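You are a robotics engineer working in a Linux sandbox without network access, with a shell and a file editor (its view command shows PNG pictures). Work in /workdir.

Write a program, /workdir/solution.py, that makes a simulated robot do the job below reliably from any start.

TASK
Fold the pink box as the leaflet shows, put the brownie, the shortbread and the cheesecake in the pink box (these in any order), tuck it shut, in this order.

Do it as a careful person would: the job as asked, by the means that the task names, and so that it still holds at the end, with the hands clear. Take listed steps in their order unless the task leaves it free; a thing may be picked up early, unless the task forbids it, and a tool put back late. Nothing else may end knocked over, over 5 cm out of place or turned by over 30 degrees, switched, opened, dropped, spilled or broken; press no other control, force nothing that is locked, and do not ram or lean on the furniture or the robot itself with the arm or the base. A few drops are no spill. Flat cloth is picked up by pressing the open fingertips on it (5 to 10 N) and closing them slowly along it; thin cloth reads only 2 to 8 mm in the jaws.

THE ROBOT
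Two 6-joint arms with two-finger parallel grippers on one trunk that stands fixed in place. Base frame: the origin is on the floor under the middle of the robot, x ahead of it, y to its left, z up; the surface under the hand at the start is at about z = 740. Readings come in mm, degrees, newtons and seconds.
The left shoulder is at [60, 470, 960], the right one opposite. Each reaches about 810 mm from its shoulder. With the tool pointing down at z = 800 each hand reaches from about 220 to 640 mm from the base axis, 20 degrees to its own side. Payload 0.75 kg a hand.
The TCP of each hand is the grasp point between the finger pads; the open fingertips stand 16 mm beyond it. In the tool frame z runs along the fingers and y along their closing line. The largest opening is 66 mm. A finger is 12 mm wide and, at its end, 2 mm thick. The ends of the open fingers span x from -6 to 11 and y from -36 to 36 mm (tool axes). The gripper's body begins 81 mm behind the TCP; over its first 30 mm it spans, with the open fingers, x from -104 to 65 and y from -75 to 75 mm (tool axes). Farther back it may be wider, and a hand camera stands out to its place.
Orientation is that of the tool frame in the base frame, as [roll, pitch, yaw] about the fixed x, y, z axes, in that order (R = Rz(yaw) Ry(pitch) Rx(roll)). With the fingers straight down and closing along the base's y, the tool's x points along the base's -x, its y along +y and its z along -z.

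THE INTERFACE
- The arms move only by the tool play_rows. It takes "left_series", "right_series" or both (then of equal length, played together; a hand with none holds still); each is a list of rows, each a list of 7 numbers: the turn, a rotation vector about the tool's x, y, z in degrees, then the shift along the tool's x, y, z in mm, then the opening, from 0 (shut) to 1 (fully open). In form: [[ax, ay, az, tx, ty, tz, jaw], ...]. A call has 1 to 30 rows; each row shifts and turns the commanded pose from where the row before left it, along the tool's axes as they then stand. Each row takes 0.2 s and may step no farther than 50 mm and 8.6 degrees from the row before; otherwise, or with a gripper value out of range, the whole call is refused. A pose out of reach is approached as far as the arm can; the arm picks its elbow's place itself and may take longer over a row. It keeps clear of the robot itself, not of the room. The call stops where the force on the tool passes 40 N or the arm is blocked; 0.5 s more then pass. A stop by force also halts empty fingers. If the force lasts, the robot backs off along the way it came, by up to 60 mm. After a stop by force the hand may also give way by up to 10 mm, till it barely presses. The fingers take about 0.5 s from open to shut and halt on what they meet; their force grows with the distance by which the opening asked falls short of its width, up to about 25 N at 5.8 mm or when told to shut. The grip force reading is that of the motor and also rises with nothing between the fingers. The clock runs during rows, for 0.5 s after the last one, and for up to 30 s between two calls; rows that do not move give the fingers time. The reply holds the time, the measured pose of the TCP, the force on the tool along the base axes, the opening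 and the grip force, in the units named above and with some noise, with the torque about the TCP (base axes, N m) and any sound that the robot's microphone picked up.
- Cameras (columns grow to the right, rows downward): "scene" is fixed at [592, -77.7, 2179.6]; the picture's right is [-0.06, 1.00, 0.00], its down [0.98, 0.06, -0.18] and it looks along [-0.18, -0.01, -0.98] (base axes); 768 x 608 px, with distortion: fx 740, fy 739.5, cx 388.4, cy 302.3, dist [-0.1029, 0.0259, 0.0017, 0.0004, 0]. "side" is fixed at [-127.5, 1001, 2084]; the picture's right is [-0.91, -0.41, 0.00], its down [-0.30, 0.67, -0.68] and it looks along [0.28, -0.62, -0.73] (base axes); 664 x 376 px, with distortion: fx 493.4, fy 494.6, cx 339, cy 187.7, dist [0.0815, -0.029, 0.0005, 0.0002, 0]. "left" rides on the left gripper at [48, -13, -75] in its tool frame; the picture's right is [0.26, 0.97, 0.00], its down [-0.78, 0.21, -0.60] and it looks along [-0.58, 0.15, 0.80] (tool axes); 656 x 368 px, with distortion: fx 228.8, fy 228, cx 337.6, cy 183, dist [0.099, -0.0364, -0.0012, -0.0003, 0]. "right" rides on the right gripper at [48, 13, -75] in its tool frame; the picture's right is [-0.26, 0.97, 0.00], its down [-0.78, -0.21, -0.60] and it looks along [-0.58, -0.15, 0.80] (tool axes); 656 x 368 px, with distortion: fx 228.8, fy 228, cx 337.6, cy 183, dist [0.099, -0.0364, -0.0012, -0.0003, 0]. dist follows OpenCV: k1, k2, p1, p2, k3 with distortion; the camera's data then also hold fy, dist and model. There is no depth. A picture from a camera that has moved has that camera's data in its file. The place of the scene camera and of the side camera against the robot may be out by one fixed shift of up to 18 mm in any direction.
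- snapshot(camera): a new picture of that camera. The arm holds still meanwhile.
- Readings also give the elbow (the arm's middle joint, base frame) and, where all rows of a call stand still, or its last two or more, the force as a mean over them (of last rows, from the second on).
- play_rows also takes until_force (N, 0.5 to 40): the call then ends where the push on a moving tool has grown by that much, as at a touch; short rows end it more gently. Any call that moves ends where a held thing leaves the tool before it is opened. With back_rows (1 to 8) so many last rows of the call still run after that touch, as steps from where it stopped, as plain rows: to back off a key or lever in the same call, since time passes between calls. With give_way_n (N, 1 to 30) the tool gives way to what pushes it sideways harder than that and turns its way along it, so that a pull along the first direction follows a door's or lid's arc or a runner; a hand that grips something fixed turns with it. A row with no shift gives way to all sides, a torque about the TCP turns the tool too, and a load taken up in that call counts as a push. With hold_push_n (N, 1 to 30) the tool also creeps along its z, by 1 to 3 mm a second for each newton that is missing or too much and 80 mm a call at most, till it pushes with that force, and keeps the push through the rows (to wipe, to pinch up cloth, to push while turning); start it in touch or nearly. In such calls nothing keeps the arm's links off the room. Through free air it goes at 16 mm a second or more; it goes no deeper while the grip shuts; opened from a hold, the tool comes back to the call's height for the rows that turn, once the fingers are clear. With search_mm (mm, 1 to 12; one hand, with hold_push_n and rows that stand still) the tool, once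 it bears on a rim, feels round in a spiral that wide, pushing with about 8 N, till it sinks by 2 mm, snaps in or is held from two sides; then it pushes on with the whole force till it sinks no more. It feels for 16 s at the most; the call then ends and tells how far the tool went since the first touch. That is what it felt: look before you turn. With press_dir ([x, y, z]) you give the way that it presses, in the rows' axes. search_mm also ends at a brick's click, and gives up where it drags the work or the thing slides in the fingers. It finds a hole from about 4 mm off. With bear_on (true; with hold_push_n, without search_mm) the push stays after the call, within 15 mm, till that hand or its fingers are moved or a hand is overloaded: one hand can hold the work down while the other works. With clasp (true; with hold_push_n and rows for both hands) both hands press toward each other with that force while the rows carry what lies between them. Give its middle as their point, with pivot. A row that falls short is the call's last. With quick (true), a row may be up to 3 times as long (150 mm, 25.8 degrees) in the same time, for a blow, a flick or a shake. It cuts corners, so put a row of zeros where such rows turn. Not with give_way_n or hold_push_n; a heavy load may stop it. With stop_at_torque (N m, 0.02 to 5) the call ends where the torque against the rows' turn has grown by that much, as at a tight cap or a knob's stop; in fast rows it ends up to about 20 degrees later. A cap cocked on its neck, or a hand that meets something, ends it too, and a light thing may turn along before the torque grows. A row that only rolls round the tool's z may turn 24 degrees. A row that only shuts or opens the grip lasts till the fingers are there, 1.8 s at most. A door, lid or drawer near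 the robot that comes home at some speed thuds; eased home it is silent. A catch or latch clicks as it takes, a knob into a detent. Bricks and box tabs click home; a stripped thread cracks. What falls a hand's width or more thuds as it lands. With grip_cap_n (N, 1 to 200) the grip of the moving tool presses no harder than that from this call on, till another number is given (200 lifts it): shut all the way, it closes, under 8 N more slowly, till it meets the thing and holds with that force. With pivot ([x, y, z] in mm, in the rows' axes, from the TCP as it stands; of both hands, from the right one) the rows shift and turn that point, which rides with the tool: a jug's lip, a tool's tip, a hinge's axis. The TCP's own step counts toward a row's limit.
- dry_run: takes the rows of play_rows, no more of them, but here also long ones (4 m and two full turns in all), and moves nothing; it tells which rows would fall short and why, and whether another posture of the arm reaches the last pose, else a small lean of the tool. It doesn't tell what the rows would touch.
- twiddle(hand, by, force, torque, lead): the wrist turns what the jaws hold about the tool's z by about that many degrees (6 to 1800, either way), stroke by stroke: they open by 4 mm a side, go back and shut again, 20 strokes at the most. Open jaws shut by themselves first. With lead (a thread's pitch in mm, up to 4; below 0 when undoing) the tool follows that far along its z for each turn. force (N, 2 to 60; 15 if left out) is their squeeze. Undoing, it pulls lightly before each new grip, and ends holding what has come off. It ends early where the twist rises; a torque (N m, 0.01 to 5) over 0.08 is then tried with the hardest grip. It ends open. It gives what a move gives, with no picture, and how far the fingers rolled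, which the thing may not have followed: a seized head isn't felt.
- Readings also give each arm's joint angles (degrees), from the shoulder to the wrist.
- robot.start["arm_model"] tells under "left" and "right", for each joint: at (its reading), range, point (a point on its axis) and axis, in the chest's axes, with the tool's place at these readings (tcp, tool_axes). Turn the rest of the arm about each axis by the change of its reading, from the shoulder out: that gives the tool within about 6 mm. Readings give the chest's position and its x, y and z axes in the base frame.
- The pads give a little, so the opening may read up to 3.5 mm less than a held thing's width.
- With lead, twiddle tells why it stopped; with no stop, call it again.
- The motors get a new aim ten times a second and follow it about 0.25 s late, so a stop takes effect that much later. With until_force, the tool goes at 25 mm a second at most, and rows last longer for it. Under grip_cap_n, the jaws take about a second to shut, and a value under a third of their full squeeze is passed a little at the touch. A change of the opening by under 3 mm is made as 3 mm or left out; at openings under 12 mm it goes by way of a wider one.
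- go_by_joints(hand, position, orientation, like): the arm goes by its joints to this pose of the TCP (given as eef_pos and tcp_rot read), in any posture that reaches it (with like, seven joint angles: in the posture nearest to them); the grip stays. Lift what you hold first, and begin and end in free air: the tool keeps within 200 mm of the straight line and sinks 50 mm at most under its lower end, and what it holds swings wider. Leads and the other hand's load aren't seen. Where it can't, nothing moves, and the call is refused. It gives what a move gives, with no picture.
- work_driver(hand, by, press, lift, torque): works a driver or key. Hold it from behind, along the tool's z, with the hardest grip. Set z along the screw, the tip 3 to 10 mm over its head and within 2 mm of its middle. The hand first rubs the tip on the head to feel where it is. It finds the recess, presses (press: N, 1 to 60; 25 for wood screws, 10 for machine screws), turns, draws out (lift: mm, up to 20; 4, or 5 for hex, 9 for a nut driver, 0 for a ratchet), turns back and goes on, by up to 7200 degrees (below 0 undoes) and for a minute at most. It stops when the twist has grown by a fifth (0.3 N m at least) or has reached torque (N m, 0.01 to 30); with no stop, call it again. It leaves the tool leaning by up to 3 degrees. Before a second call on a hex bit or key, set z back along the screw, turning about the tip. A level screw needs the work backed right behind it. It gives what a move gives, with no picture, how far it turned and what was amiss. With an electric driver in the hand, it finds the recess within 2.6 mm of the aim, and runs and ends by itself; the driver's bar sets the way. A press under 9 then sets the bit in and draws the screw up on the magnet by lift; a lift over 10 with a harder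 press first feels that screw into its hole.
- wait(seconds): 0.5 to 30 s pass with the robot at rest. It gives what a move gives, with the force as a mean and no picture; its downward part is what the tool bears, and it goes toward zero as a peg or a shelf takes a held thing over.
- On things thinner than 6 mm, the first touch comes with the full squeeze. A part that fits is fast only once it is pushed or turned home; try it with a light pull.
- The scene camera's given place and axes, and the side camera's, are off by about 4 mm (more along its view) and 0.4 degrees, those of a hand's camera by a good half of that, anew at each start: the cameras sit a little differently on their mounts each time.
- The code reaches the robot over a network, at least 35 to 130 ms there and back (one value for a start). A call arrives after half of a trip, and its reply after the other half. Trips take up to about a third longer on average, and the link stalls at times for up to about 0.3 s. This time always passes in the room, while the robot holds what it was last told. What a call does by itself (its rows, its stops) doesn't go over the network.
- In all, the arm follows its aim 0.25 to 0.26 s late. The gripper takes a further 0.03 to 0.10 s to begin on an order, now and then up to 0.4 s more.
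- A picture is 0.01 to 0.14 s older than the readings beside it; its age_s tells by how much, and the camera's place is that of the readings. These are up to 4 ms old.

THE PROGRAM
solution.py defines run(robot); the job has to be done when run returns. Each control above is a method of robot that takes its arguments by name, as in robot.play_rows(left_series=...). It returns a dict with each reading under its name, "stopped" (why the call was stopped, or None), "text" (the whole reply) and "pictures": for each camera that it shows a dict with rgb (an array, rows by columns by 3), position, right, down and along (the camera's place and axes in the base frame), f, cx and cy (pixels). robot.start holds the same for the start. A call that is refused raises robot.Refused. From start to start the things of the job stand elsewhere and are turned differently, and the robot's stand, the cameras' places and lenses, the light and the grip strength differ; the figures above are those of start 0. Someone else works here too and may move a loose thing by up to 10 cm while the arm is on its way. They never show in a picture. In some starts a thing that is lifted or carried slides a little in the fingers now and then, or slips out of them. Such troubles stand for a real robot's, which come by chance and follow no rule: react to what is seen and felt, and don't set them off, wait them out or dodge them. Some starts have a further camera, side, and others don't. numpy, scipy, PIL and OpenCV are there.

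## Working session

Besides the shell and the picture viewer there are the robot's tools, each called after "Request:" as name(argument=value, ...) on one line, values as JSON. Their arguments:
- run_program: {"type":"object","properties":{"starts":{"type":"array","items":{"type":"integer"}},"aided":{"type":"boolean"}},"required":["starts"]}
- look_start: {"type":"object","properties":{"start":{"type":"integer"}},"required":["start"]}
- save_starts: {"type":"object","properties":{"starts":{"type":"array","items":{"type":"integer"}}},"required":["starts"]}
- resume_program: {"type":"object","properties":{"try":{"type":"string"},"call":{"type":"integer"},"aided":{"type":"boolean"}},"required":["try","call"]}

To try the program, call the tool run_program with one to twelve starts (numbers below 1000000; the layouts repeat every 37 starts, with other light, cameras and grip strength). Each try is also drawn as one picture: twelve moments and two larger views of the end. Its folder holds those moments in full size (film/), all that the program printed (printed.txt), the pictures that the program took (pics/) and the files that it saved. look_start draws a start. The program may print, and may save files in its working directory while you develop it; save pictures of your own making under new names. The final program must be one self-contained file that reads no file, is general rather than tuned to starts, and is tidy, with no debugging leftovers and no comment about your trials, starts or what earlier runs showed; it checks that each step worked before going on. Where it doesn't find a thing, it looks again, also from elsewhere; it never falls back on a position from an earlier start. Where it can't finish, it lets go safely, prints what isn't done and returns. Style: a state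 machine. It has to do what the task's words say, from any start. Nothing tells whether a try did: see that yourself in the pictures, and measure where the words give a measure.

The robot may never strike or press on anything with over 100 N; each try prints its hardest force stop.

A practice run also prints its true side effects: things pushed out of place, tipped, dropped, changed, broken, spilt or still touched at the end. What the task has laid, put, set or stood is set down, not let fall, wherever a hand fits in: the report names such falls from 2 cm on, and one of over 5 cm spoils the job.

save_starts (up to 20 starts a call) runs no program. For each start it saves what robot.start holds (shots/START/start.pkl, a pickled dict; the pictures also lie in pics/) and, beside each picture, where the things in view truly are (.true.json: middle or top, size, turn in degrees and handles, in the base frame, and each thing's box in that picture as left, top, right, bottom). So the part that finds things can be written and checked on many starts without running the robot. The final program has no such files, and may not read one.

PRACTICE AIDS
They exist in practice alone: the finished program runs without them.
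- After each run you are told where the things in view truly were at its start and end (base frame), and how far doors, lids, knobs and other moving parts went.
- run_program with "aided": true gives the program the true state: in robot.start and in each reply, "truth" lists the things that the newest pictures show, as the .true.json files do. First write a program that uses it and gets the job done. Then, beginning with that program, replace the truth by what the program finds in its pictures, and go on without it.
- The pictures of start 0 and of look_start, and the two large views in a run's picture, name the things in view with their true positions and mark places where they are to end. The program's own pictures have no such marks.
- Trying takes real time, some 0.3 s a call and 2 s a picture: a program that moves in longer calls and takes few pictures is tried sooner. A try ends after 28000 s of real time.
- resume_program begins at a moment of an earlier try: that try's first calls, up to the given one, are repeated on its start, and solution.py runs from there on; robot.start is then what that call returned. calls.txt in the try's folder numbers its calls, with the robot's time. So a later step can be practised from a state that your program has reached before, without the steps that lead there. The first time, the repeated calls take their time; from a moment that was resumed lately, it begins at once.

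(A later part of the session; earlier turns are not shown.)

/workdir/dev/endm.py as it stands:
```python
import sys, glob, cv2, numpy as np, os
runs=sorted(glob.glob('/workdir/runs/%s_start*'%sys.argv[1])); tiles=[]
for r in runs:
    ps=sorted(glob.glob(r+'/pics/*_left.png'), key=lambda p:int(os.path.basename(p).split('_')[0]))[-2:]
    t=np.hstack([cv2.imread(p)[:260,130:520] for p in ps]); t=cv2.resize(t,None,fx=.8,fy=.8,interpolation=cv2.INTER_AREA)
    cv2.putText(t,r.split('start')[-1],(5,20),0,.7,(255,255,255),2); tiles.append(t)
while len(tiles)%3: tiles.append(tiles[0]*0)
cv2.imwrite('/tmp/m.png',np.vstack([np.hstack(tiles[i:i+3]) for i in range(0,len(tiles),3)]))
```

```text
truly, at the start (base frame, mm): pink box middle [339.0, -192.0, 741.0], turned -179.0 degrees; brownie middle [465.0, 46.0, 751.0], turned -111.0 degrees; pink box inside top [339.0, -194.0, 743.0], turned -179.0 degrees; shortbread middle [286.0, 167.0, 749.0], turned 174.0 degrees; cheesecake middle [300.0, 61.0, 751.0], turned 176.0 degrees; pink box inner wall middle [336.0, -13.0, 741.0], turned to 0.0 degrees (shut 90.0, open 0.0); pink box wall top middle [337.0, -41.0, 741.0], turned to -0.0 degrees (shut 90.0, open 0.0); pink box front wall middle [337.0, -70.0, 741.0], turned to -0.0 degrees (shut 90.0, open 0.0); pink box left front ear middle [454.0, -68.0, 741.0], turned to -0.0 degrees (shut 90.0, open 0.0); pink box right side middle [222.0, -194.0, 741.0], turned to 0.0 degrees (shut 90.0, open 0.0); pink box right front ear middle [220.0, -72.0, 741.0], turned to -0.0 degrees (shut 90.0, open 0.0); pink box left side middle [456.0, -190.0, 741.0], turned to 0.0 degrees (shut 90.0, open 0.0); pink box back wall middle [341.0, -315.0, 741.0], turned to -0.0 degrees (shut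 90.0, open 0.0); pink box right back ear middle [224.0, -316.0, 741.0], turned to 0.0 degrees (shut 90.0, open 0.0); pink box left back ear middle [458.0, -312.0, 741.0], turned to 0.0 degrees (shut 90.0, open 0.0); pink box lid middle [343.0, -432.0, 741.0], turned to 0.0 degrees (shut 90.0, open 0.0)
truly, at the end (base frame, mm): pink box middle [361.0, 21.0, 762.0], turned -179.0 degrees; brownie middle [390.0, 1.0, 751.0], turned -88.0 degrees; pink box inside top [361.0, 20.0, 764.0], turned -179.0 degrees; shortbread middle [303.0, 51.0, 760.0], turned 0.0 degrees; cheesecake middle [366.0, 59.0, 777.0], turned 0.0 degrees; pink box lid flap middle [334.0, -277.0, 897.0], turned to 62.6 degrees (shut 90.0, open 0.0); pink box right lid wing middle [260.0, -193.0, 832.0], turned to 94.3 degrees (shut 90.0, open 0.0); pink box lid middle [348.0, -199.0, 832.0], turned to -2.0 degrees (shut 90.0, open 0.0); pink box left lid wing middle [427.0, -191.0, 870.0], turned to 94.0 degrees (shut 90.0, open 0.0); brass vane wheel middle [624.0, 680.0, 805.0], turned -90.0 degrees; pink box wall top middle [349.0, 115.0, 812.0], turned to 86.8 degrees (shut 90.0, open 0.0); pink box front wall middle [354.0, 118.0, 787.0], turned to 89.4 degrees (shut 90.0, open 0.0); pink box inner wall middle [354.0, 111.0, 788.0], turned to 92.4 degrees (shut 90.0, open 0.0); pink box right front ear middle [295.0, 114.0, 772.0], turned to 89.6 degrees (shut 90.0, open 0.0); pink box left front ear middle [415.0, 115.0, 802.0], turned to 89.6 degrees (shut 90.0, open 0.0); steel bell bracket middle [509.0, 800.0, 779.0], turned -90.0 degrees
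truly, parts that move: pink box inner wall turns from 90 (shut) to 0 (open) degrees: 0 at the start, 0 to 125.2 on the way, 92.4 at the end; pink box wall top turns from 90 (shut) to 0 (open) degrees: -0 at the start, -0 to 93.9 on the way, 86.8 at the end; pink box front wall turns from 90 (shut) to 0 (open) degrees: -0 at the start, -0.2 to 91.5 on the way, 89.4 at the end; pink box left front ear turns from 90 (shut) to 0 (open) degrees: -0 at the start, -5.4 to 141.1 on the way, 89.6 at the end; pink box right side turns from 90 (shut) to 0 (open) degrees: 0 at the start, 0 to 134.3 on the way, 91.2 at the end; pink box right front ear turns from 90 (shut) to 0 (open) degrees: -0 at the start, -0.9 to 141.3 on the way, 89.6 at the end; pink box left side turns from 90 (shut) to 0 (open) degrees: 0 at the start, 0 to 138.2 on the way, 89 at the end; pink box back wall turns from 90 (shut) to 0 (open) degrees: -0 at the start, -1 to 88.7 on the way, 31.6 at the end
Done: survey the table
Done: calibrate the arms
Done: set the cakes aside
Done: lay the blank straight
Done: raise the far side
Done: raise the near side
Done: turn in the far back ear
Done: turn in the near back ear
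Done: turn in the near front ear
Done: turn in the far front ear
Done: raise the inner wall
Done: lock the front wall
Done: press its rim level
Done: raise the far wing
Done: raise the flap
Done: raise the near wing
Done: square the near back ear
Done: square the far back ear
Done: raise the back wall
Done: put in the cheesecake
Done: put in the shortbread
Trouble (put in the brownie): the brownie slipped out of the fingers
Trouble (put in the brownie): the brownie is not in sight
Trouble (put in the brownie): the brownie is not in sight
Trouble (put in the brownie): the brownie is not in sight
Trouble (put in the brownie): the brownie is not in sight
Trouble (put in the brownie): the brownie is not in sight
Trouble (put in the brownie): the brownie is not in sight
Trouble (put in the brownie): the brownie is not in sight
Trouble (put in the brownie): the brownie is not in sight
Trouble (put in the brownie): the brownie is not in sight
Trouble (put in the brownie): the brownie is not in sight
Trouble (put in the brownie): the brownie is not in sight
Trouble (put in the brownie): the brownie is not in sight
Trouble (put in the brownie): the brownie is not in sight
Trouble (put in the brownie): the brownie is not in sight
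Trouble (put in the brownie): the brownie is not in sight
Trouble (put in the brownie): the brownie is not in sight
Trouble (put in the brownie): the brownie is not in sight
Trouble (put in the brownie): the brownie is not in sight
Trouble (put in the brownie): the brownie is not in sight
Trouble (put in the brownie): the brownie is not in sight
Trouble (put in the brownie): the brownie is not in sight
Trouble (put in the brownie): the brownie is not in sight
Not done: put in the brownie, tuck the box shut, press the lid level

start 716: the program ran to its end; ended at 2738 s after 1092 calls; force stops 0; side effects: none; picture: runs/122_start716/film.png
truly, at the start (base frame, mm): pink box middle [459.0, -42.0, 741.0], turned 170.0 degrees; brownie middle [465.0, 293.0, 751.0], turned 30.0 degrees; pink box inside top [459.0, -44.0, 743.0], turned 170.0 degrees; shortbread middle [652.0, 140.0, 749.0], turned 83.0 degrees; cheesecake middle [331.0, 176.0, 751.0], turned 175.0 degrees; pink box right front ear middle [367.0, 99.0, 741.0], turned to -0.0 degrees (shut 90.0, open 0.0); pink box inner wall middle [492.0, 134.0, 741.0], turned to 0.0 degrees (shut 90.0, open 0.0); pink box wall top middle [487.0, 106.0, 741.0], turned to -0.0 degrees (shut 90.0, open 0.0); pink box front wall middle [482.0, 78.0, 741.0], turned to -0.0 degrees (shut 90.0, open 0.0); pink box right back ear middle [322.0, -141.0, 741.0], turned to 0.0 degrees (shut 90.0, open 0.0); pink box right side middle [344.0, -21.0, 741.0], turned to 0.0 degrees (shut 90.0, open 0.0); pink box right lid wing middle [310.0, -261.0, 741.0], turned to 0.0 degrees (shut 90.0, open 0.0); pink box back wall middle [437.0, -162.0, 741.0], turned to -0.0 degrees (shut 90.0, open 0.0);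 pink box left front ear middle [597.0, 57.0, 741.0], turned to -0.0 degrees (shut 90.0, open 0.0); pink box lid middle [416.0, -278.0, 741.0], turned to 0.0 degrees (shut 90.0, open 0.0); pink box left side middle [575.0, -64.0, 741.0], turned to 0.0 degrees (shut 90.0, open 0.0)
truly, at the end (base frame, mm): pink box middle [361.0, 29.0, 741.0], turned -179.0 degrees; brownie middle [355.0, 0.0, 754.0], turned 91.0 degrees; pink box inside top [361.0, 27.0, 743.0], turned -179.0 degrees; shortbread middle [323.0, 63.0, 752.0], turned -179.0 degrees; cheesecake middle [399.0, 64.0, 754.0], turned -179.0 degrees; pink box wall top middle [360.0, 122.0, 793.0], turned to 90.1 degrees (shut 90.0, open 0.0); pink box right front ear middle [297.0, 121.0, 767.0], turned to 89.6 degrees (shut 90.0, open 0.0); pink box front wall middle [360.0, 125.0, 767.0], turned to 89.4 degrees (shut 90.0, open 0.0)
truly, parts that move: pink box right front ear turns from 90 (shut) to 0 (open) degrees: -0 at the start, -6.1 to 140.7 on the way, 89.6 at the end; pink box inner wall turns from 90 (shut) to 0 (open) degrees: 0 at the start, 0 to 126 on the way, 89.1 at the end; pink box wall top turns from 90 (shut) to 0 (open) degrees: -0 at the start, -0 to 93.3 on the way, 90.1 at the end; pink box front wall turns from 90 (shut) to 0 (open) degrees: -0 at the start, -0.2 to 90.6 on the way, 89.4 at the end; pink box right back ear turns from 90 (shut) to 0 (open) degrees: 0 at the start, -6.3 to 152.4 on the way, 89.4 at the end; pink box right side turns from 90 (shut) to 0 (open) degrees: 0 at the start, 0 to 138.7 on the way, 89.4 at the end; pink box right lid wing turns from 90 (shut) to 0 (open) degrees: 0 at the start, 0 to 156.5 on the way, 93.1 at the end; pink box back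 wall turns from 90 (shut) to 0 (open) degrees: -0 at the start, -0.9 to 90.5 on the way, 87.4 at the end
Done: survey the table
Done: calibrate the arms
Done: set the cakes aside
Done: lay the blank straight
Done: raise the far side
Done: raise the near side
Done: turn in the far back ear
Done: turn in the near back ear
Done: turn in the near front ear
Done: turn in the far front ear
Done: raise the inner wall
Done: lock the front wall
Done: press its rim level
Done: raise the far wing
Done: raise the flap
Done: raise the near wing
Done: square the near back ear
Done: square the far back ear
Done: raise the back wall
Done: put in the cheesecake
Done: put in the shortbread
Done: put in the brownie
Done: tuck the box shut
Done: press the lid level

start 717: the program ran to its end; ended at 3110 s after 1158 calls; force stops 0; side effects: none; picture: runs/122_start717/film.png
truly, at the start (base frame, mm): pink box middle [411.0, -153.0, 741.0], turned -165.0 degrees; brownie middle [398.0, 126.0, 751.0], turned 7.0 degrees; pink box inside top [411.0, -155.0, 743.0], turned -165.0 degrees; shortbread middle [506.0, 86.0, 749.0], turned -109.0 degrees; cheesecake middle [604.0, 142.0, 751.0], turned -166.0 degrees; pink box inner wall middle [365.0, 21.0, 741.0], turned to 0.0 degrees (shut 90.0, open 0.0); pink box wall top middle [372.0, -7.0, 741.0], turned to -0.0 degrees (shut 90.0, open 0.0); pink box right side middle [297.0, -183.0, 741.0], turned to 0.0 degrees (shut 90.0, open 0.0); pink box right front ear middle [266.0, -64.0, 741.0], turned to -0.0 degrees (shut 90.0, open 0.0); pink box front wall middle [380.0, -35.0, 741.0], turned to -0.0 degrees (shut 90.0, open 0.0); pink box left front ear middle [493.0, -5.0, 741.0], turned to -0.0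 degrees (shut 90.0, open 0.0); pink box right back ear middle [328.0, -300.0, 741.0], turned to 0.0 degrees (shut 90.0, open 0.0); pink box back wall middle [442.0, -271.0, 741.0], turned to -0.0 degrees (shut 90.0, open 0.0); pink box left side middle [524.0, -123.0, 741.0], turned to 0.0 degrees (shut 90.0, open 0.0); pink box left back ear middle [555.0, -241.0, 741.0], turned to 0.0 degrees (shut 90.0, open 0.0); pink box right lid wing middle [368.0, -415.0, 741.0], turned to 0.0 degrees (shut 90.0, open 0.0)
truly, at the end (base frame, mm): pink box middle [372.0, 24.0, 741.0], turned 178.0 degrees; brownie middle [363.0, -5.0, 754.0], turned 88.0 degrees; pink box inside top [372.0, 22.0, 743.0], turned 178.0 degrees; shortbread middle [334.0, 61.0, 752.0], turned -2.0 degrees; cheesecake middle [412.0, 57.0, 754.0], turned -2.0 degrees; pink box wall top middle [375.0, 117.0, 793.0], turned to 89.8 degrees (shut 90.0, open 0.0); pink box right front ear middle [312.0, 119.0, 767.0], turned to 89.6 degrees (shut 90.0, open 0.0); pink box front wall middle [375.0, 120.0, 767.0], turned to 89.4 degrees (shut 90.0, open 0.0); pink box inner wall middle [374.0, 113.0, 767.0], turned to 89.4 degrees (shut 90.0, open 0.0); pink box lid flap middle [374.0, 109.0, 772.0], turned to 87.3 degrees (shut 90.0, open 0.0)
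truly, parts that move: pink box inner wall turns from 90 (shut) to 0 (open) degrees: 0 at the start, 0 to 126 on the way, 89.4 at the end; pink box wall top turns from 90 (shut) to 0 (open) degrees: -0 at the start, -0.6 to 92.6 on the way, 89.8 at the end; pink box right side turns from 90 (shut) to 0 (open) degrees: 0 at the start, 0 to 137.3 on the way, 89.2 at the end; pink box right front ear turns from 90 (shut) to 0 (open) degrees: -0 at the start, -4 to 140.3 on the way, 89.6 at the end; pink box front wall turns from 90 (shut) to 0 (open) degrees: -0 at the start, -0.2 to 90.6 on the way, 89.4 at the end; pink box left front ear turns from 90 (shut) to 0 (open) degrees: -0 at the start, -3.5 to 136.4 on the way, 89.6 at the end; pink box right back ear turns from 90 (shut) to 0 (open) degrees: 0 at the start, -4.1 to 154.2 on the way, 89.4 at the end; pink box back wall turns from 90 (shut) to 0 (open) degrees: -0 at the start, -1.4 to 90.5 on the way, 87 at the end
Done: survey the table
Done: calibrate the arms
Done: set the cakes aside
Done: lay the blank straight
Done: raise the far side
Done: raise the near side
Done: turn in the far back ear
Done: turn in the near back ear
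Done: turn in the near front ear
Done: turn in the far front ear
Done: raise the inner wall
Trouble (lock the front wall): the inner wall did not roll over
Done: lock the front wall
Done: press its rim level
Done: raise the far wing
Done: raise the flap
Done: raise the near wing
Done: square the near back ear
Done: square the far back ear
Done: raise the back wall
Done: put in the cheesecake
Done: put in the shortbread
Done: put in the brownie
Done: tuck the box shut
Done: press the lid level

start 718: the program ran to its end; ended at 2933 s after 1127 calls; force stops 0; side effects: none; picture: runs/122_start718/film.png
truly, at the start (base frame, mm): pink box middle [431.0, -188.0, 741.0], turned -178.0 degrees; brownie middle [577.0, 93.0, 751.0], turned -35.0 degrees; pink box inside top [431.0, -190.0, 743.0], turned -178.0 degrees; shortbread middle [484.0, 121.0, 749.0], turned -127.0 degrees; cheesecake middle [659.0, 113.0, 751.0], turned 102.0 degrees; pink box right side middle [314.0, -192.0, 741.0], turned to 0.0 degrees (shut 90.0, open 0.0); pink box right back ear middle [318.0, -314.0, 741.0], turned to 0.0 degrees (shut 90.0, open 0.0); pink box back wall middle [435.0, -310.0, 741.0], turned to -0.0 degrees (shut 90.0, open 0.0); pink box right front ear middle [311.0, -69.0, 741.0], turned to -0.0 degrees (shut 90.0, open 0.0); pink box front wall middle [427.0, -66.0, 741.0], turned to -0.0 degrees (shut 90.0, open 0.0); pink box wall top middle [427.0, -37.0, 741.0], turned to -0.0 degrees (shut 90.0, open 0.0); pink box left side middle [548.0, -185.0, 741.0], turned to 0.0 degrees (shut 90.0, open 0.0); pink box inner wall middle [426.0, -9.0, 741.0], turned to 0.0 degrees (shut 90.0, open 0.0); pink box left back ear middle [552.0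, -306.0, 741.0], turned to 0.0 degrees (shut 90.0, open 0.0); pink box left front ear middle [544.0, -62.0, 741.0], turned to -0.0 degrees (shut 90.0, open 0.0); pink box right lid wing middle [332.0, -434.0, 741.0], turned to 0.0 degrees (shut 90.0, open 0.0)
truly, at the end (base frame, mm): pink box middle [351.0, 21.0, 741.0], turned -176.0 degrees; brownie middle [359.0, -1.0, 754.0], turned -2.0 degrees; pink box inside top [351.0, 20.0, 743.0], turned -176.0 degrees; shortbread middle [312.0, 56.0, 752.0], turned 4.0 degrees; cheesecake middle [390.0, 59.0, 754.0], turned -176.0 degrees; pink box wall top middle [344.0, 115.0, 793.0], turned to 89.6 degrees (shut 90.0, open 0.0); pink box front wall middle [344.0, 118.0, 767.0], turned to 89.4 degrees (shut 90.0, open 0.0); pink box right front ear middle [282.0, 110.0, 767.0], turned to 89.6 degrees (shut 90.0, open 0.0); pink box inner wall middle [344.0, 111.0, 767.0], turned to 89.6 degrees (shut 90.0, open 0.0)
truly, parts that move: pink box right side turns from 90 (shut) to 0 (open) degrees: 0 at the start, 0 to 136.9 on the way, 89.3 at the end; pink box right back ear turns from 90 (shut) to 0 (open) degrees: 0 at the start, -3.5 to 149.9 on the way, 89.4 at the end; pink box back wall turns from 90 (shut) to 0 (open) degrees: -0 at the start, -0.8 to 90.5 on the way, 87.3 at the end; pink box right front ear turns from 90 (shut) to 0 (open) degrees: -0 at the start, -3.3 to 138.2 on the way, 89.6 at the end; pink box front wall turns from 90 (shut) to 0 (open) degrees: -0 at the start, -0.2 to 90.5 on the way, 89.4 at the end; pink box wall top turns from 90 (shut) to 0 (open) degrees: -0 at the start, -0 to 94 on the way, 89.6 at the end; pink box left side turns from 90 (shut) to 0 (open) degrees: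 0 at the start, 0 to 137.2 on the way, 89.3 at the end; pink box inner wall turns from 90 (shut) to 0 (open) degrees: 0 at the start, -0.2 to 125.1 on the way, 89.6 at the end
Done: survey the table
Done: calibrate the arms
Done: set the cakes aside
Done: lay the blank straight
Done: raise the far side
Done: raise the near side
Done: turn in the far back ear
Done: turn in the near back ear
Done: turn in the near front ear
Done: turn in the far front ear
Done: raise the inner wall
Done: lock the front wall
Done: press its rim level
Done: raise the far wing
Done: raise the flap
Done: raise the near wing
Done: square the near back ear
Done: square the far back ear
Done: raise the back wall
Done: put in the cheesecake
Trouble (put in the shortbread): the shortbread is no longer there
Done: put in the shortbread
Done: put in the brownie
Done: tuck the box shut
Done: press the lid level

start 719: the program ran to its end; ended at 2828 s after 1115 calls; force stops 0; side effects: none; picture: runs/122_start719/film.png
truly, at the start (base frame, mm): pink box middle [363.0, -134.0, 741.0], turned 146.0 degrees; brownie middle [313.0, 125.0, 751.0], turned 6.0 degrees; pink box inside top [362.0, -135.0, 743.0], turned 146.0 degrees; shortbread middle [378.0, 209.0, 749.0], turned -156.0 degrees; cheesecake middle [615.0, 99.0, 751.0], turned 53.0 degrees; pink box right side middle [266.0, -68.0, 741.0], turned to 0.0 degrees (shut 90.0, open 0.0); pink box right back ear middle [198.0, -169.0, 741.0], turned to 0.0 degrees (shut 90.0, open 0.0); pink box right front ear middle [334.0, 33.0, 741.0], turned to -0.0 degrees (shut 90.0, open 0.0); pink box back wall middle [294.0, -235.0, 741.0], turned to -0.0 degrees (shut 90.0, open 0.0); pink box front wall middle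 [431.0, -32.0, 741.0], turned to -0.0 degrees (shut 90.0, open 0.0); pink box wall top middle [447.0, -8.0, 741.0], turned to -0.0 degrees (shut 90.0, open 0.0); pink box inner wall middle [463.0, 15.0, 741.0], turned to -0.0 degrees (shut 90.0, open 0.0); pink box left side middle [460.0, -199.0, 741.0], turned to 0.0 degrees (shut 90.0, open 0.0); pink box right lid wing middle [138.0, -275.0, 741.0], turned to 0.0 degrees (shut 90.0, open 0.0); pink box left back ear middle [392.0, -300.0, 741.0], turned to 0.0 degrees (shut 90.0, open 0.0); pink box left front ear middle [528.0, -98.0, 741.0], turned to -0.0 degrees (shut 90.0, open 0.0)
truly, at the end (base frame, mm): pink box middle [367.0, 41.0, 741.0], turned 179.0 degrees; brownie middle [360.0, 10.0, 754.0], turned -92.0 degrees; pink box inside top [367.0, 40.0, 743.0], turned 179.0 degrees; cheesecake middle [405.0, 75.0, 754.0], turned 178.0 degrees; pink box wall top middle [369.0, 135.0, 792.0], turned to 91.1 degrees (shut 90.0, open 0.0); pink box right front ear middle [306.0, 136.0, 767.0], turned to 89.6 degrees (shut 90.0, open 0.0); pink box front wall middle [369.0, 138.0, 767.0], turned to 89.4 degrees (shut 90.0, open 0.0); pink box inner wall middle [369.0, 131.0, 767.0], turned to 88.1 degrees (shut 90.0, open 0.0); pink box lid flap middle [369.0, 127.0, 771.0], turned to 87.0 degrees (shut 90.0, open 0.0); brass vane wheel middle [624.0, 680.0, 805.0], turned -90.0 degrees; pink box left front ear middle [431.0, 134.0, 767.0], turned to 89.6 degrees (shut 90.0, open 0.0)
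truly, parts that move: pink box right side turns from 90 (shut) to 0 (open) degrees: 0 at the start, 0 to 138.7 on the way, 89.3 at the end; pink box right back ear turns from 90 (shut) to 0 (open) degrees: 0 at the start, -6.3 to 152.7 on the way, 89.4 at the end; pink box right front ear turns from 90 (shut) to 0 (open) degrees: -0 at the start, -6.1 to 140 on the way, 89.6 at the end; pink box back wall turns from 90 (shut) to 0 (open) degrees: -0 at the start, -1 to 90.5 on the way, 87.2 at the end; pink box front wall turns from 90 (shut) to 0 (open) degrees: -0 at the start, -0.2 to 90.6 on the way, 89.4 at the end; pink box wall top turns from 90 (shut) to 0 (open) degrees: -0 at the start, -0 to 94.1 on the way, 91.1 at the end; pink box inner wall turns from 90 (shut) to 0 (open) degrees: -0 at the start, -0 to 125.6 on the way, 88.1 at the end; pink box left side turns from 90 (shut) to 0 (open) degrees: 0 at the start, 0 to 137.4 on the way, 89.5 at the end
Done: survey the table
Done: calibrate the arms
Done: set the cakes aside
Done: lay the blank straight
Done: raise the far side
Done: raise the near side
Done: turn in the far back ear
Done: turn in the near back ear
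Done: turn in the near front ear
Done: turn in the far front ear
Done: raise the inner wall
Done: lock the front wall
Done: press its rim level
Done: raise the far wing
Done: raise the flap
Done: raise the near wing
Done: square the near back ear
Done: square the far back ear
Done: raise the back wall
Done: put in the cheesecake
Done: put in the shortbread
Done: put in the brownie
Done: tuck the box shut
Done: press the lid level

start 720: the program ran to its end; ended at 2859 s after 1112 calls; force stops 1, the hardest at 40 N; side effects: none; picture: runs/122_start720/film.png
truly, at the start (base frame, mm): pink box middle [436.0, -129.0, 741.0], turned 143.0 degrees; brownie middle [329.0, 134.0, 751.0], turned -77.0 degrees; pink box inside top [435.0, -131.0, 743.0], turned 143.0 degrees; shortbread middle [440.0, 207.0, 749.0], turned -77.0 degrees; cheesecake middle [616.0, 141.0, 751.0], turned -109.0 degrees; pink box right front ear middle [416.0, 39.0, 741.0], turned to -0.0 degrees (shut 90.0, open 0.0); pink box inner wall middle [544.0, 14.0, 741.0], turned to -0.0 degrees (shut 90.0, open 0.0); pink box right side middle [342.0, -59.0, 741.0], turned to 0.0 degrees (shut 90.0, open 0.0); pink box wall top middle [527.0, -8.0, 741.0], turned to -0.0 degrees (shut 90.0, open 0.0); pink box right back ear middle [269.0, -157.0, 741.0], turned to 0.0 degrees (shut 90.0, open 0.0); pink box front wall middle [509.0, -32.0, 741.0], turned to -0.0 degrees (shut 90.0, open 0.0); pink box back wall middle [363.0, -227.0, 741.0], turned to -0.0 degrees (shut 90.0, open 0.0); pink box right lid wing middle [205.0, -260.0, 741.0], turned to 0.0 degrees (shut 90.0, open 0.0); pink box left side middle [530.0, -200.0, 741.0], turned to 0.0 degrees (shut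 90.0, open 0.0); pink box lid middle [293.0, -321.0, 741.0], turned to 0.0 degrees (shut 90.0, open 0.0); pink box left back ear middle [457.0, -297.0, 741.0], turned to 0.0 degrees (shut 90.0, open 0.0)
truly, at the end (base frame, mm): pink box middle [364.0, 21.0, 741.0], turned 176.0 degrees; brownie middle [354.0, -7.0, 754.0], turned -4.0 degrees; pink box inside top [364.0, 20.0, 743.0], turned 176.0 degrees; shortbread middle [332.0, 58.0, 752.0], turned -4.0 degrees; cheesecake middle [404.0, 53.0, 754.0], turned -4.0 degrees; pink box wall top middle [370.0, 115.0, 792.0], turned to 90.8 degrees (shut 90.0, open 0.0); pink box right front ear middle [308.0, 119.0, 767.0], turned to 89.6 degrees (shut 90.0, open 0.0); pink box front wall middle [370.0, 118.0, 767.0], turned to 89.4 degrees (shut 90.0, open 0.0); pink box inner wall middle [370.0, 111.0, 767.0], turned to 88.4 degrees (shut 90.0, open 0.0)
truly, parts that move: pink box right front ear turns from 90 (shut) to 0 (open) degrees: -0 at the start, -3.9 to 138.4 on the way, 89.6 at the end; pink box inner wall turns from 90 (shut) to 0 (open) degrees: -0 at the start, -0 to 125.1 on the way, 88.4 at the end; pink box right side turns from 90 (shut) to 0 (open) degrees: 0 at the start, 0 to 137.2 on the way, 89.4 at the end; pink box wall top turns from 90 (shut) to 0 (open) degrees: -0 at the start, -0 to 93.8 on the way, 90.8 at the end; pink box right back ear turns from 90 (shut) to 0 (open) degrees: 0 at the start, -4 to 152.4 on the way, 89.4 at the end; pink box front wall turns from 90 (shut) to 0 (open) degrees: -0 at the start, -0.2 to 90.5 on the way, 89.4 at the end; pink box back wall turns from 90 (shut) to 0 (open) degrees: -0 at the start, -1.1 to 90.5 on the way, 87.1 at the end;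 pink box right lid wing turns from 90 (shut) to 0 (open) degrees: 0 at the start, 0 to 158 on the way, 94.1 at the end
Done: survey the table
Done: calibrate the arms
Done: set the cakes aside
Done: lay the blank straight
Done: raise the far side
Done: raise the near side
Done: turn in the far back ear
Done: turn in the near back ear
Done: turn in the near front ear
Done: turn in the far front ear
Trouble (raise the inner wall): stopped in row 4 (right hand): the force on the tool passed its limit at 40 N (the readings are from after the stop)
Done: raise the inner wall
Done: lock the front wall
Done: press its rim level
Done: raise the far wing
Done: raise the flap
Done: raise the near wing
Done: square the near back ear
Done: square the far back ear
Done: raise the back wall
Done: put in the cheesecake
Done: put in the shortbread
Trouble (put in the brownie): the brownie is no longer there
Done: put in the brownie
Done: tuck the box shut
Done: press the lid level

start 721: the program ran to its end; ended at 2585 s after 995 calls; force stops 1, the hardest at 40 N; side effects: none; picture: runs/122_start721/film.png
truly, at the start (base frame, mm): pink box middle [335.0, -12.0, 741.0], turned -178.0 degrees; brownie middle [355.0, 224.0, 751.0], turned -164.0 degrees; pink box inside top [335.0, -14.0, 743.0], turned -178.0 degrees; shortbread middle [318.0, 339.0, 749.0], turned 163.0 degrees; cheesecake middle [488.0, 273.0, 751.0], turned -134.0 degrees; pink box right side middle [218.0, -16.0, 741.0], turned to 0.0 degrees (shut 90.0, open 0.0); pink box front wall middle [331.0, 110.0, 741.0], turned to -0.0 degrees (shut 90.0, open 0.0); pink box back wall middle [339.0, -135.0, 741.0], turned to -0.0 degrees (shut 90.0, open 0.0); pink box right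 front ear middle [214.0, 106.0, 741.0], turned to -0.0 degrees (shut 90.0, open 0.0); pink box right back ear middle [222.0, -138.0, 741.0], turned to 0.0 degrees (shut 90.0, open 0.0); pink box wall top middle [330.0, 139.0, 741.0], turned to -0.0 degrees (shut 90.0, open 0.0); pink box left side middle [452.0, -8.0, 741.0], turned to 0.0 degrees (shut 90.0, open 0.0); pink box inner wall middle [329.0, 167.0, 741.0], turned to 0.0 degrees (shut 90.0, open 0.0); pink box left front ear middle [447.0, 114.0, 741.0], turned to -0.0 degrees (shut 90.0, open 0.0); pink box left back ear middle [456.0, -130.0, 741.0], turned to 0.0 degrees (shut 90.0, open 0.0); pink box lid middle [343.0, -251.0, 741.0], turned to 0.0 degrees (shut 90.0, open 0.0)
truly, at the end (base frame, mm): pink box middle [367.0, 23.0, 741.0], turned 178.0 degrees; brownie middle [359.0, -7.0, 754.0], turned -92.0 degrees; pink box inside top [367.0, 21.0, 743.0], turned 178.0 degrees; shortbread middle [329.0, 58.0, 752.0], turned 178.0 degrees; cheesecake middle [410.0, 54.0, 754.0], turned -2.0 degrees; pink box wall top middle [370.0, 117.0, 793.0], turned to 90.3 degrees (shut 90.0, open 0.0); pink box front wall middle [371.0, 120.0, 767.0], turned to 89.4 degrees (shut 90.0, open 0.0); pink box inner wall middle [370.0, 113.0, 767.0], turned to 88.9 degrees (shut 90.0, open 0.0); pink box lid flap middle [370.0, 108.0, 771.0], turned to 87.3 degrees (shut 90.0, open 0.0)
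truly, parts that move: pink box right side turns from 90 (shut) to 0 (open) degrees: 0 at the start, 0 to 139.6 on the way, 89.4 at the end; pink box front wall turns from 90 (shut) to 0 (open) degrees: -0 at the start, -0.2 to 91.4 on the way, 89.4 at the end; pink box back wall turns from 90 (shut) to 0 (open) degrees: -0 at the start, -1.3 to 90.5 on the way, 87.1 at the end; pink box right front ear turns from 90 (shut) to 0 (open) degrees: -0 at the start, -7.4 to 139.2 on the way, 89.6 at the end; pink box right back ear turns from 90 (shut) to 0 (open) degrees: 0 at the start, -7.6 to 152.3 on the way, 89.5 at the end; pink box wall top turns from 90 (shut) to 0 (open) degrees: -0 at the start, -0 to 93.2 on the way, 90.3 at the end; pink box left side turns from 90 (shut) to 0 (open) degrees: 0 at the start, 0 to 138 on the way, 89.8 at the end; pink box inner wall turns from 90 (shut) to 0 (open) degrees: 0 at the start, 0 to 125.3 on the way, 88.9 at the end
Done: survey the table
Done: calibrate the arms
Done: set the cakes aside
Done: lay the blank straight
Done: raise the far side
Done: raise the near side
Done: turn in the far back ear
Done: turn in the near back ear
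Done: turn in the near front ear
Done: turn in the far front ear
Done: raise the inner wall
Done: lock the front wall
Done: press its rim level
Done: raise the far wing
Done: raise the flap
Trouble (raise the near wing): stopped in row 3 (right hand): the force on the tool passed its limit at 40 N (the readings are from after the stop)
Done: raise the near wing
Done: square the near back ear
Done: square the far back ear
Done: raise the back wall
Done: put in the cheesecake
Done: put in the shortbread
Done: put in the brownie
Done: tuck the box shut
Done: press the lid level

start 722: the program ran to its end; ended at 2995 s after 1158 calls; force stops 1, the hardest at 40 N; side effects: none; picture: runs/122_start722/film.png
truly, at the start (base frame, mm): pink box middle [428.0, -98.0, 741.0], turned 160.0 degrees; brownie middle [341.0, 161.0, 751.0], turned -139.0 degrees; pink box inside top [428.0, -99.0, 743.0], turned 160.0 degrees; shortbread middle [436.0, 242.0, 749.0], turned -33.0 degrees; cheesecake middle [550.0, 225.0, 751.0], turned 126.0 degrees; pink box right side middle [318.0, -57.0, 741.0], turned to 0.0 degrees (shut 90.0, open 0.0); pink box right back ear middle [276.0, -171.0, 741.0], turned to 0.0 degrees (shut 90.0, open 0.0); pink box right front ear middle [361.0, 58.0, 741.0], turned to -0.0 degrees (shut 90.0, open 0.0); pink box inner wall middle [491.0, 71.0, 741.0], turned to 0.0 degrees (shut 90.0, open 0.0); pink box back wall middle [385.0, -212.0, 741.0], turned to -0.0 degrees (shut 90.0, open 0.0); pink box wall top middle [481.0, 44.0, 741.0], turned to -0.0 degrees (shut 90.0, open 0.0); pink box front wall middle [471.0, 17.0, 741.0], turned to -0.0 degrees (shut 90.0, open 0.0); pink box right lid wing middle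 [243.0, -288.0, 741.0], turned to 0.0 degrees (shut 90.0, open 0.0); pink box lid middle [345.0, -322.0, 741.0], turned to 0.0 degrees (shut 90.0, open 0.0); pink box left side middle [538.0, -139.0, 741.0], turned to 0.0 degrees (shut 90.0, open 0.0); pink box left back ear middle [495.0, -253.0, 741.0], turned to 0.0 degrees (shut 90.0, open 0.0)
truly, at the end (base frame, mm): pink box middle [366.0, 16.0, 741.0], turned 180.0 degrees; brownie middle [357.0, -13.0, 754.0], turned -91.0 degrees; pink box inside top [366.0, 15.0, 743.0], turned 180.0 degrees; shortbread middle [328.0, 52.0, 752.0], turned -1.0 degrees; cheesecake middle [406.0, 49.0, 754.0], turned 179.0 degrees; pink box wall top middle [367.0, 110.0, 792.0], turned to 90.9 degrees (shut 90.0, open 0.0); pink box right front ear middle [305.0, 110.0, 767.0], turned to 89.6 degrees (shut 90.0, open 0.0); pink box front wall middle [367.0, 113.0, 767.0], turned to 89.4 degrees (shut 90.0, open 0.0)
truly, parts that move: pink box right side turns from 90 (shut) to 0 (open) degrees: 0 at the start, 0 to 138.7 on the way, 89.3 at the end; pink box right back ear turns from 90 (shut) to 0 (open) degrees: 0 at the start, -6.3 to 152.1 on the way, 89.4 at the end; pink box right front ear turns from 90 (shut) to 0 (open) degrees: -0 at the start, -6.2 to 138.6 on the way, 89.6 at the end; pink box inner wall turns from 90 (shut) to 0 (open) degrees: 0 at the start, 0 to 124.9 on the way, 88.3 at the end; pink box back wall turns from 90 (shut) to 0 (open) degrees: -0 at the start, -1 to 90.5 on the way, 87.3 at the end; pink box wall top turns from 90 (shut) to 0 (open) degrees: -0 at the start, -0 to 93.9 on the way, 90.9 at the end; pink box front wall turns from 90 (shut) to 0 (open) degrees: -0 at the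 start, -0.2 to 90.5 on the way, 89.4 at the end; pink box right lid wing turns from 90 (shut) to 0 (open) degrees: 0 at the start, 0 to 157.2 on the way, 92.8 at the end
Done: survey the table
Done: calibrate the arms
Done: set the cakes aside
Done: lay the blank straight
Done: raise the far side
Done: raise the near side
Done: turn in the far back ear
Done: turn in the near back ear
Done: turn in the near front ear
Done: turn in the far front ear
Done: raise the inner wall
Done: lock the front wall
Done: press its rim level
Done: raise the far wing
Done: raise the flap
Trouble (raise the near wing): stopped in row 3 (right hand): the force on the tool passed its limit at 40 N (the readings are from after the stop)
Done: raise the near wing
Done: square the near back ear
Done: square the far back ear
Done: raise the back wall
Done: put in the cheesecake
Done: put in the shortbread
Done: put in the brownie
Done: tuck the box shut
Done: press the lid level

start 723: the program ran to its end; ended at 2880 s after 1086 calls; force stops 0; side effects: none; picture: runs/122_start723/film.png
truly, at the start (base frame, mm): pink box middle [427.0, -208.0, 741.0], turned 162.0 degrees; brownie middle [444.0, 113.0, 751.0], turned -29.0 degrees; pink box inside top [426.0, -209.0, 743.0], turned 162.0 degrees; shortbread middle [297.0, 31.0, 749.0], turned 141.0 degrees; cheesecake middle [563.0, 104.0, 751.0], turned -177.0 degrees; pink box right side middle [316.0, -171.0, 741.0], turned to 0.0 degrees (shut 90.0, open 0.0); pink box right back ear middle [277.0, -286.0, 741.0], turned to 0.0 degrees (shut 90.0, open 0.0); pink box back wall middle [388.0, -324.0, 741.0], turned to -0.0 degrees (shut 90.0, open 0.0); pink box right front ear middle [354.0, -55.0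, 741.0], turned to -0.0 degrees (shut 90.0, open 0.0); pink box front wall middle [465.0, -92.0, 741.0], turned to -0.0 degrees (shut 90.0, open 0.0); pink box wall top middle [475.0, -64.0, 741.0], turned to -0.0 degrees (shut 90.0, open 0.0); pink box left side middle [538.0, -245.0, 741.0], turned to 0.0 degrees (shut 90.0, open 0.0); pink box inner wall middle [484.0, -37.0, 741.0], turned to 0.0 degrees (shut 90.0, open 0.0); pink box left back ear middle [499.0, -360.0, 741.0], turned to 0.0 degrees (shut 90.0, open 0.0); pink box left front ear middle [577.0, -128.0, 741.0], turned to -0.0 degrees (shut 90.0, open 0.0); pink box right lid wing middle [249.0, -404.0, 741.0], turned to 0.0 degrees (shut 90.0, open 0.0)
truly, at the end (base frame, mm): pink box middle [368.0, 15.0, 741.0], turned 178.0 degrees; brownie middle [359.0, -13.0, 754.0], turned -2.0 degrees; pink box inside top [368.0, 13.0, 743.0], turned 178.0 degrees; shortbread middle [331.0, 50.0, 752.0], turned 177.0 degrees; cheesecake middle [407.0, 46.0, 754.0], turned -3.0 degrees; brass vane wheel middle [624.0, 680.0, 805.0], turned -90.0 degrees; pink box wall top middle [372.0, 109.0, 793.0], turned to 88.9 degrees (shut 90.0, open 0.0); pink box right front ear middle [309.0, 111.0, 767.0], turned to 89.6 degrees (shut 90.0, open 0.0)
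truly, parts that move: pink box right side turns from 90 (shut) to 0 (open) degrees: 0 at the start, 0 to 137.8 on the way, 89.5 at the end; pink box right back ear turns from 90 (shut) to 0 (open) degrees: 0 at the start, -4.9 to 152.5 on the way, 89.4 at the end; pink box back wall turns from 90 (shut) to 0 (open) degrees: -0 at the start, -1.2 to 90.5 on the way, 87 at the end; pink box right front ear turns from 90 (shut) to 0 (open) degrees: -0 at the start, -4.7 to 139 on the way, 89.6 at the end; pink box front wall turns from 90 (shut) to 0 (open) degrees: -0 at the start, -0.2 to 91.7 on the way, 89.4 at the end; pink box wall top turns from 90 (shut) to 0 (open) degrees: -0 at the start, -0 to 94 on the way, 88.9 at the end; pink box left side turns from 90 (shut) to 0 (open) degrees: 0 at the start, 0 to 132.8 on the way, 89.5 at the end; pink box inner wall turns from 90 (shut) to 0 (open) degrees: 0 at the start, -0.2 to 124.4 on the way, 90.3 at the end
Done: survey the table
Done: calibrate the arms
Done: set the cakes aside
Done: lay the blank straight
Done: raise the far side
Done: raise the near side
Done: turn in the far back ear
Done: turn in the near back ear
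Done: turn in the near front ear
Done: turn in the far front ear
Done: raise the inner wall
Done: lock the front wall
Done: press its rim level
Done: raise the far wing
Done: raise the flap
Done: raise the near wing
Done: square the near back ear
Done: square the far back ear
Done: raise the back wall
Done: put in the cheesecake
Done: put in the shortbread
Done: put in the brownie
Done: tuck the box shut
Done: press the lid level
```

```bash
cd /workdir && cmp solution.py /tmp/final_c.py && wc -l src/*.py solution.py && python3 dev/endm.py 122 && ls runs/122_start715 && cat runs/122_start715/printed.txt | head -60
```

```text
   121 src/a_geometry.py
   260 src/b_arm.py
   107 src/c_box.py
   192 src/d_sight.py
   230 src/d_tfit.py
   207 src/e_eyes.py
   185 src/f_motion.py
   519 src/g_strokes.py
   321 src/h_job.py
  2142 solution.py
  4284 total
calls.txt
film
film.png
pics
printed.txt
solution.py
Done: survey the table
Done: calibrate the arms
Done: set the cakes aside
Done: lay the blank straight
Done: raise the far side
Done: raise the near side
Done: turn in the far back ear
Done: turn in the near back ear
Done: turn in the near front ear
Done: turn in the far front ear
Done: raise the inner wall
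Done: lock the front wall
Done: press its rim level
Done: raise the far wing
Done: raise the flap
Done: raise the near wing
Done: square the near back ear
Done: square the far back ear
Done: raise the back wall
Done: put in the cheesecake
Done: put in the shortbread
Trouble (put in the brownie): the brownie slipped out of the fingers
Trouble (put in the brownie): the brownie is not in sight
Trouble (put in the brownie): the brownie is not in sight
Trouble (put in the brownie): the brownie is not in sight
Trouble (put in the brownie): the brownie is not in sight
Trouble (put in the brownie): the brownie is not in sight
Trouble (put in the brownie): the brownie is not in sight
Trouble (put in the brownie): the brownie is not in sight
Trouble (put in the brownie): the brownie is not in sight
Trouble (put in the brownie): the brownie is not in sight
Trouble (put in the brownie): the brownie is not in sight
Trouble (put in the brownie): the brownie is not in sight
Trouble (put in the brownie): the brownie is not in sight
Trouble (put in the brownie): the brownie is not in sight
Trouble (put in the brownie): the brownie is not in sight
Trouble (put in the brownie): the brownie is not in sight
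Trouble (put in the brownie): the brownie is not in sight
Trouble (put in the brownie): the brownie is not in sight
Trouble (put in the brownie): the brownie is not in sight
Trouble (put in the brownie): the brownie is not in sight
Trouble (put in the brownie): the brownie is not in sight
Trouble (put in the brownie): the brownie is not in sight
Trouble (put in the brownie): the brownie is not in sight
Not done: put in the brownie, tuck the box shut, press the lid level
```

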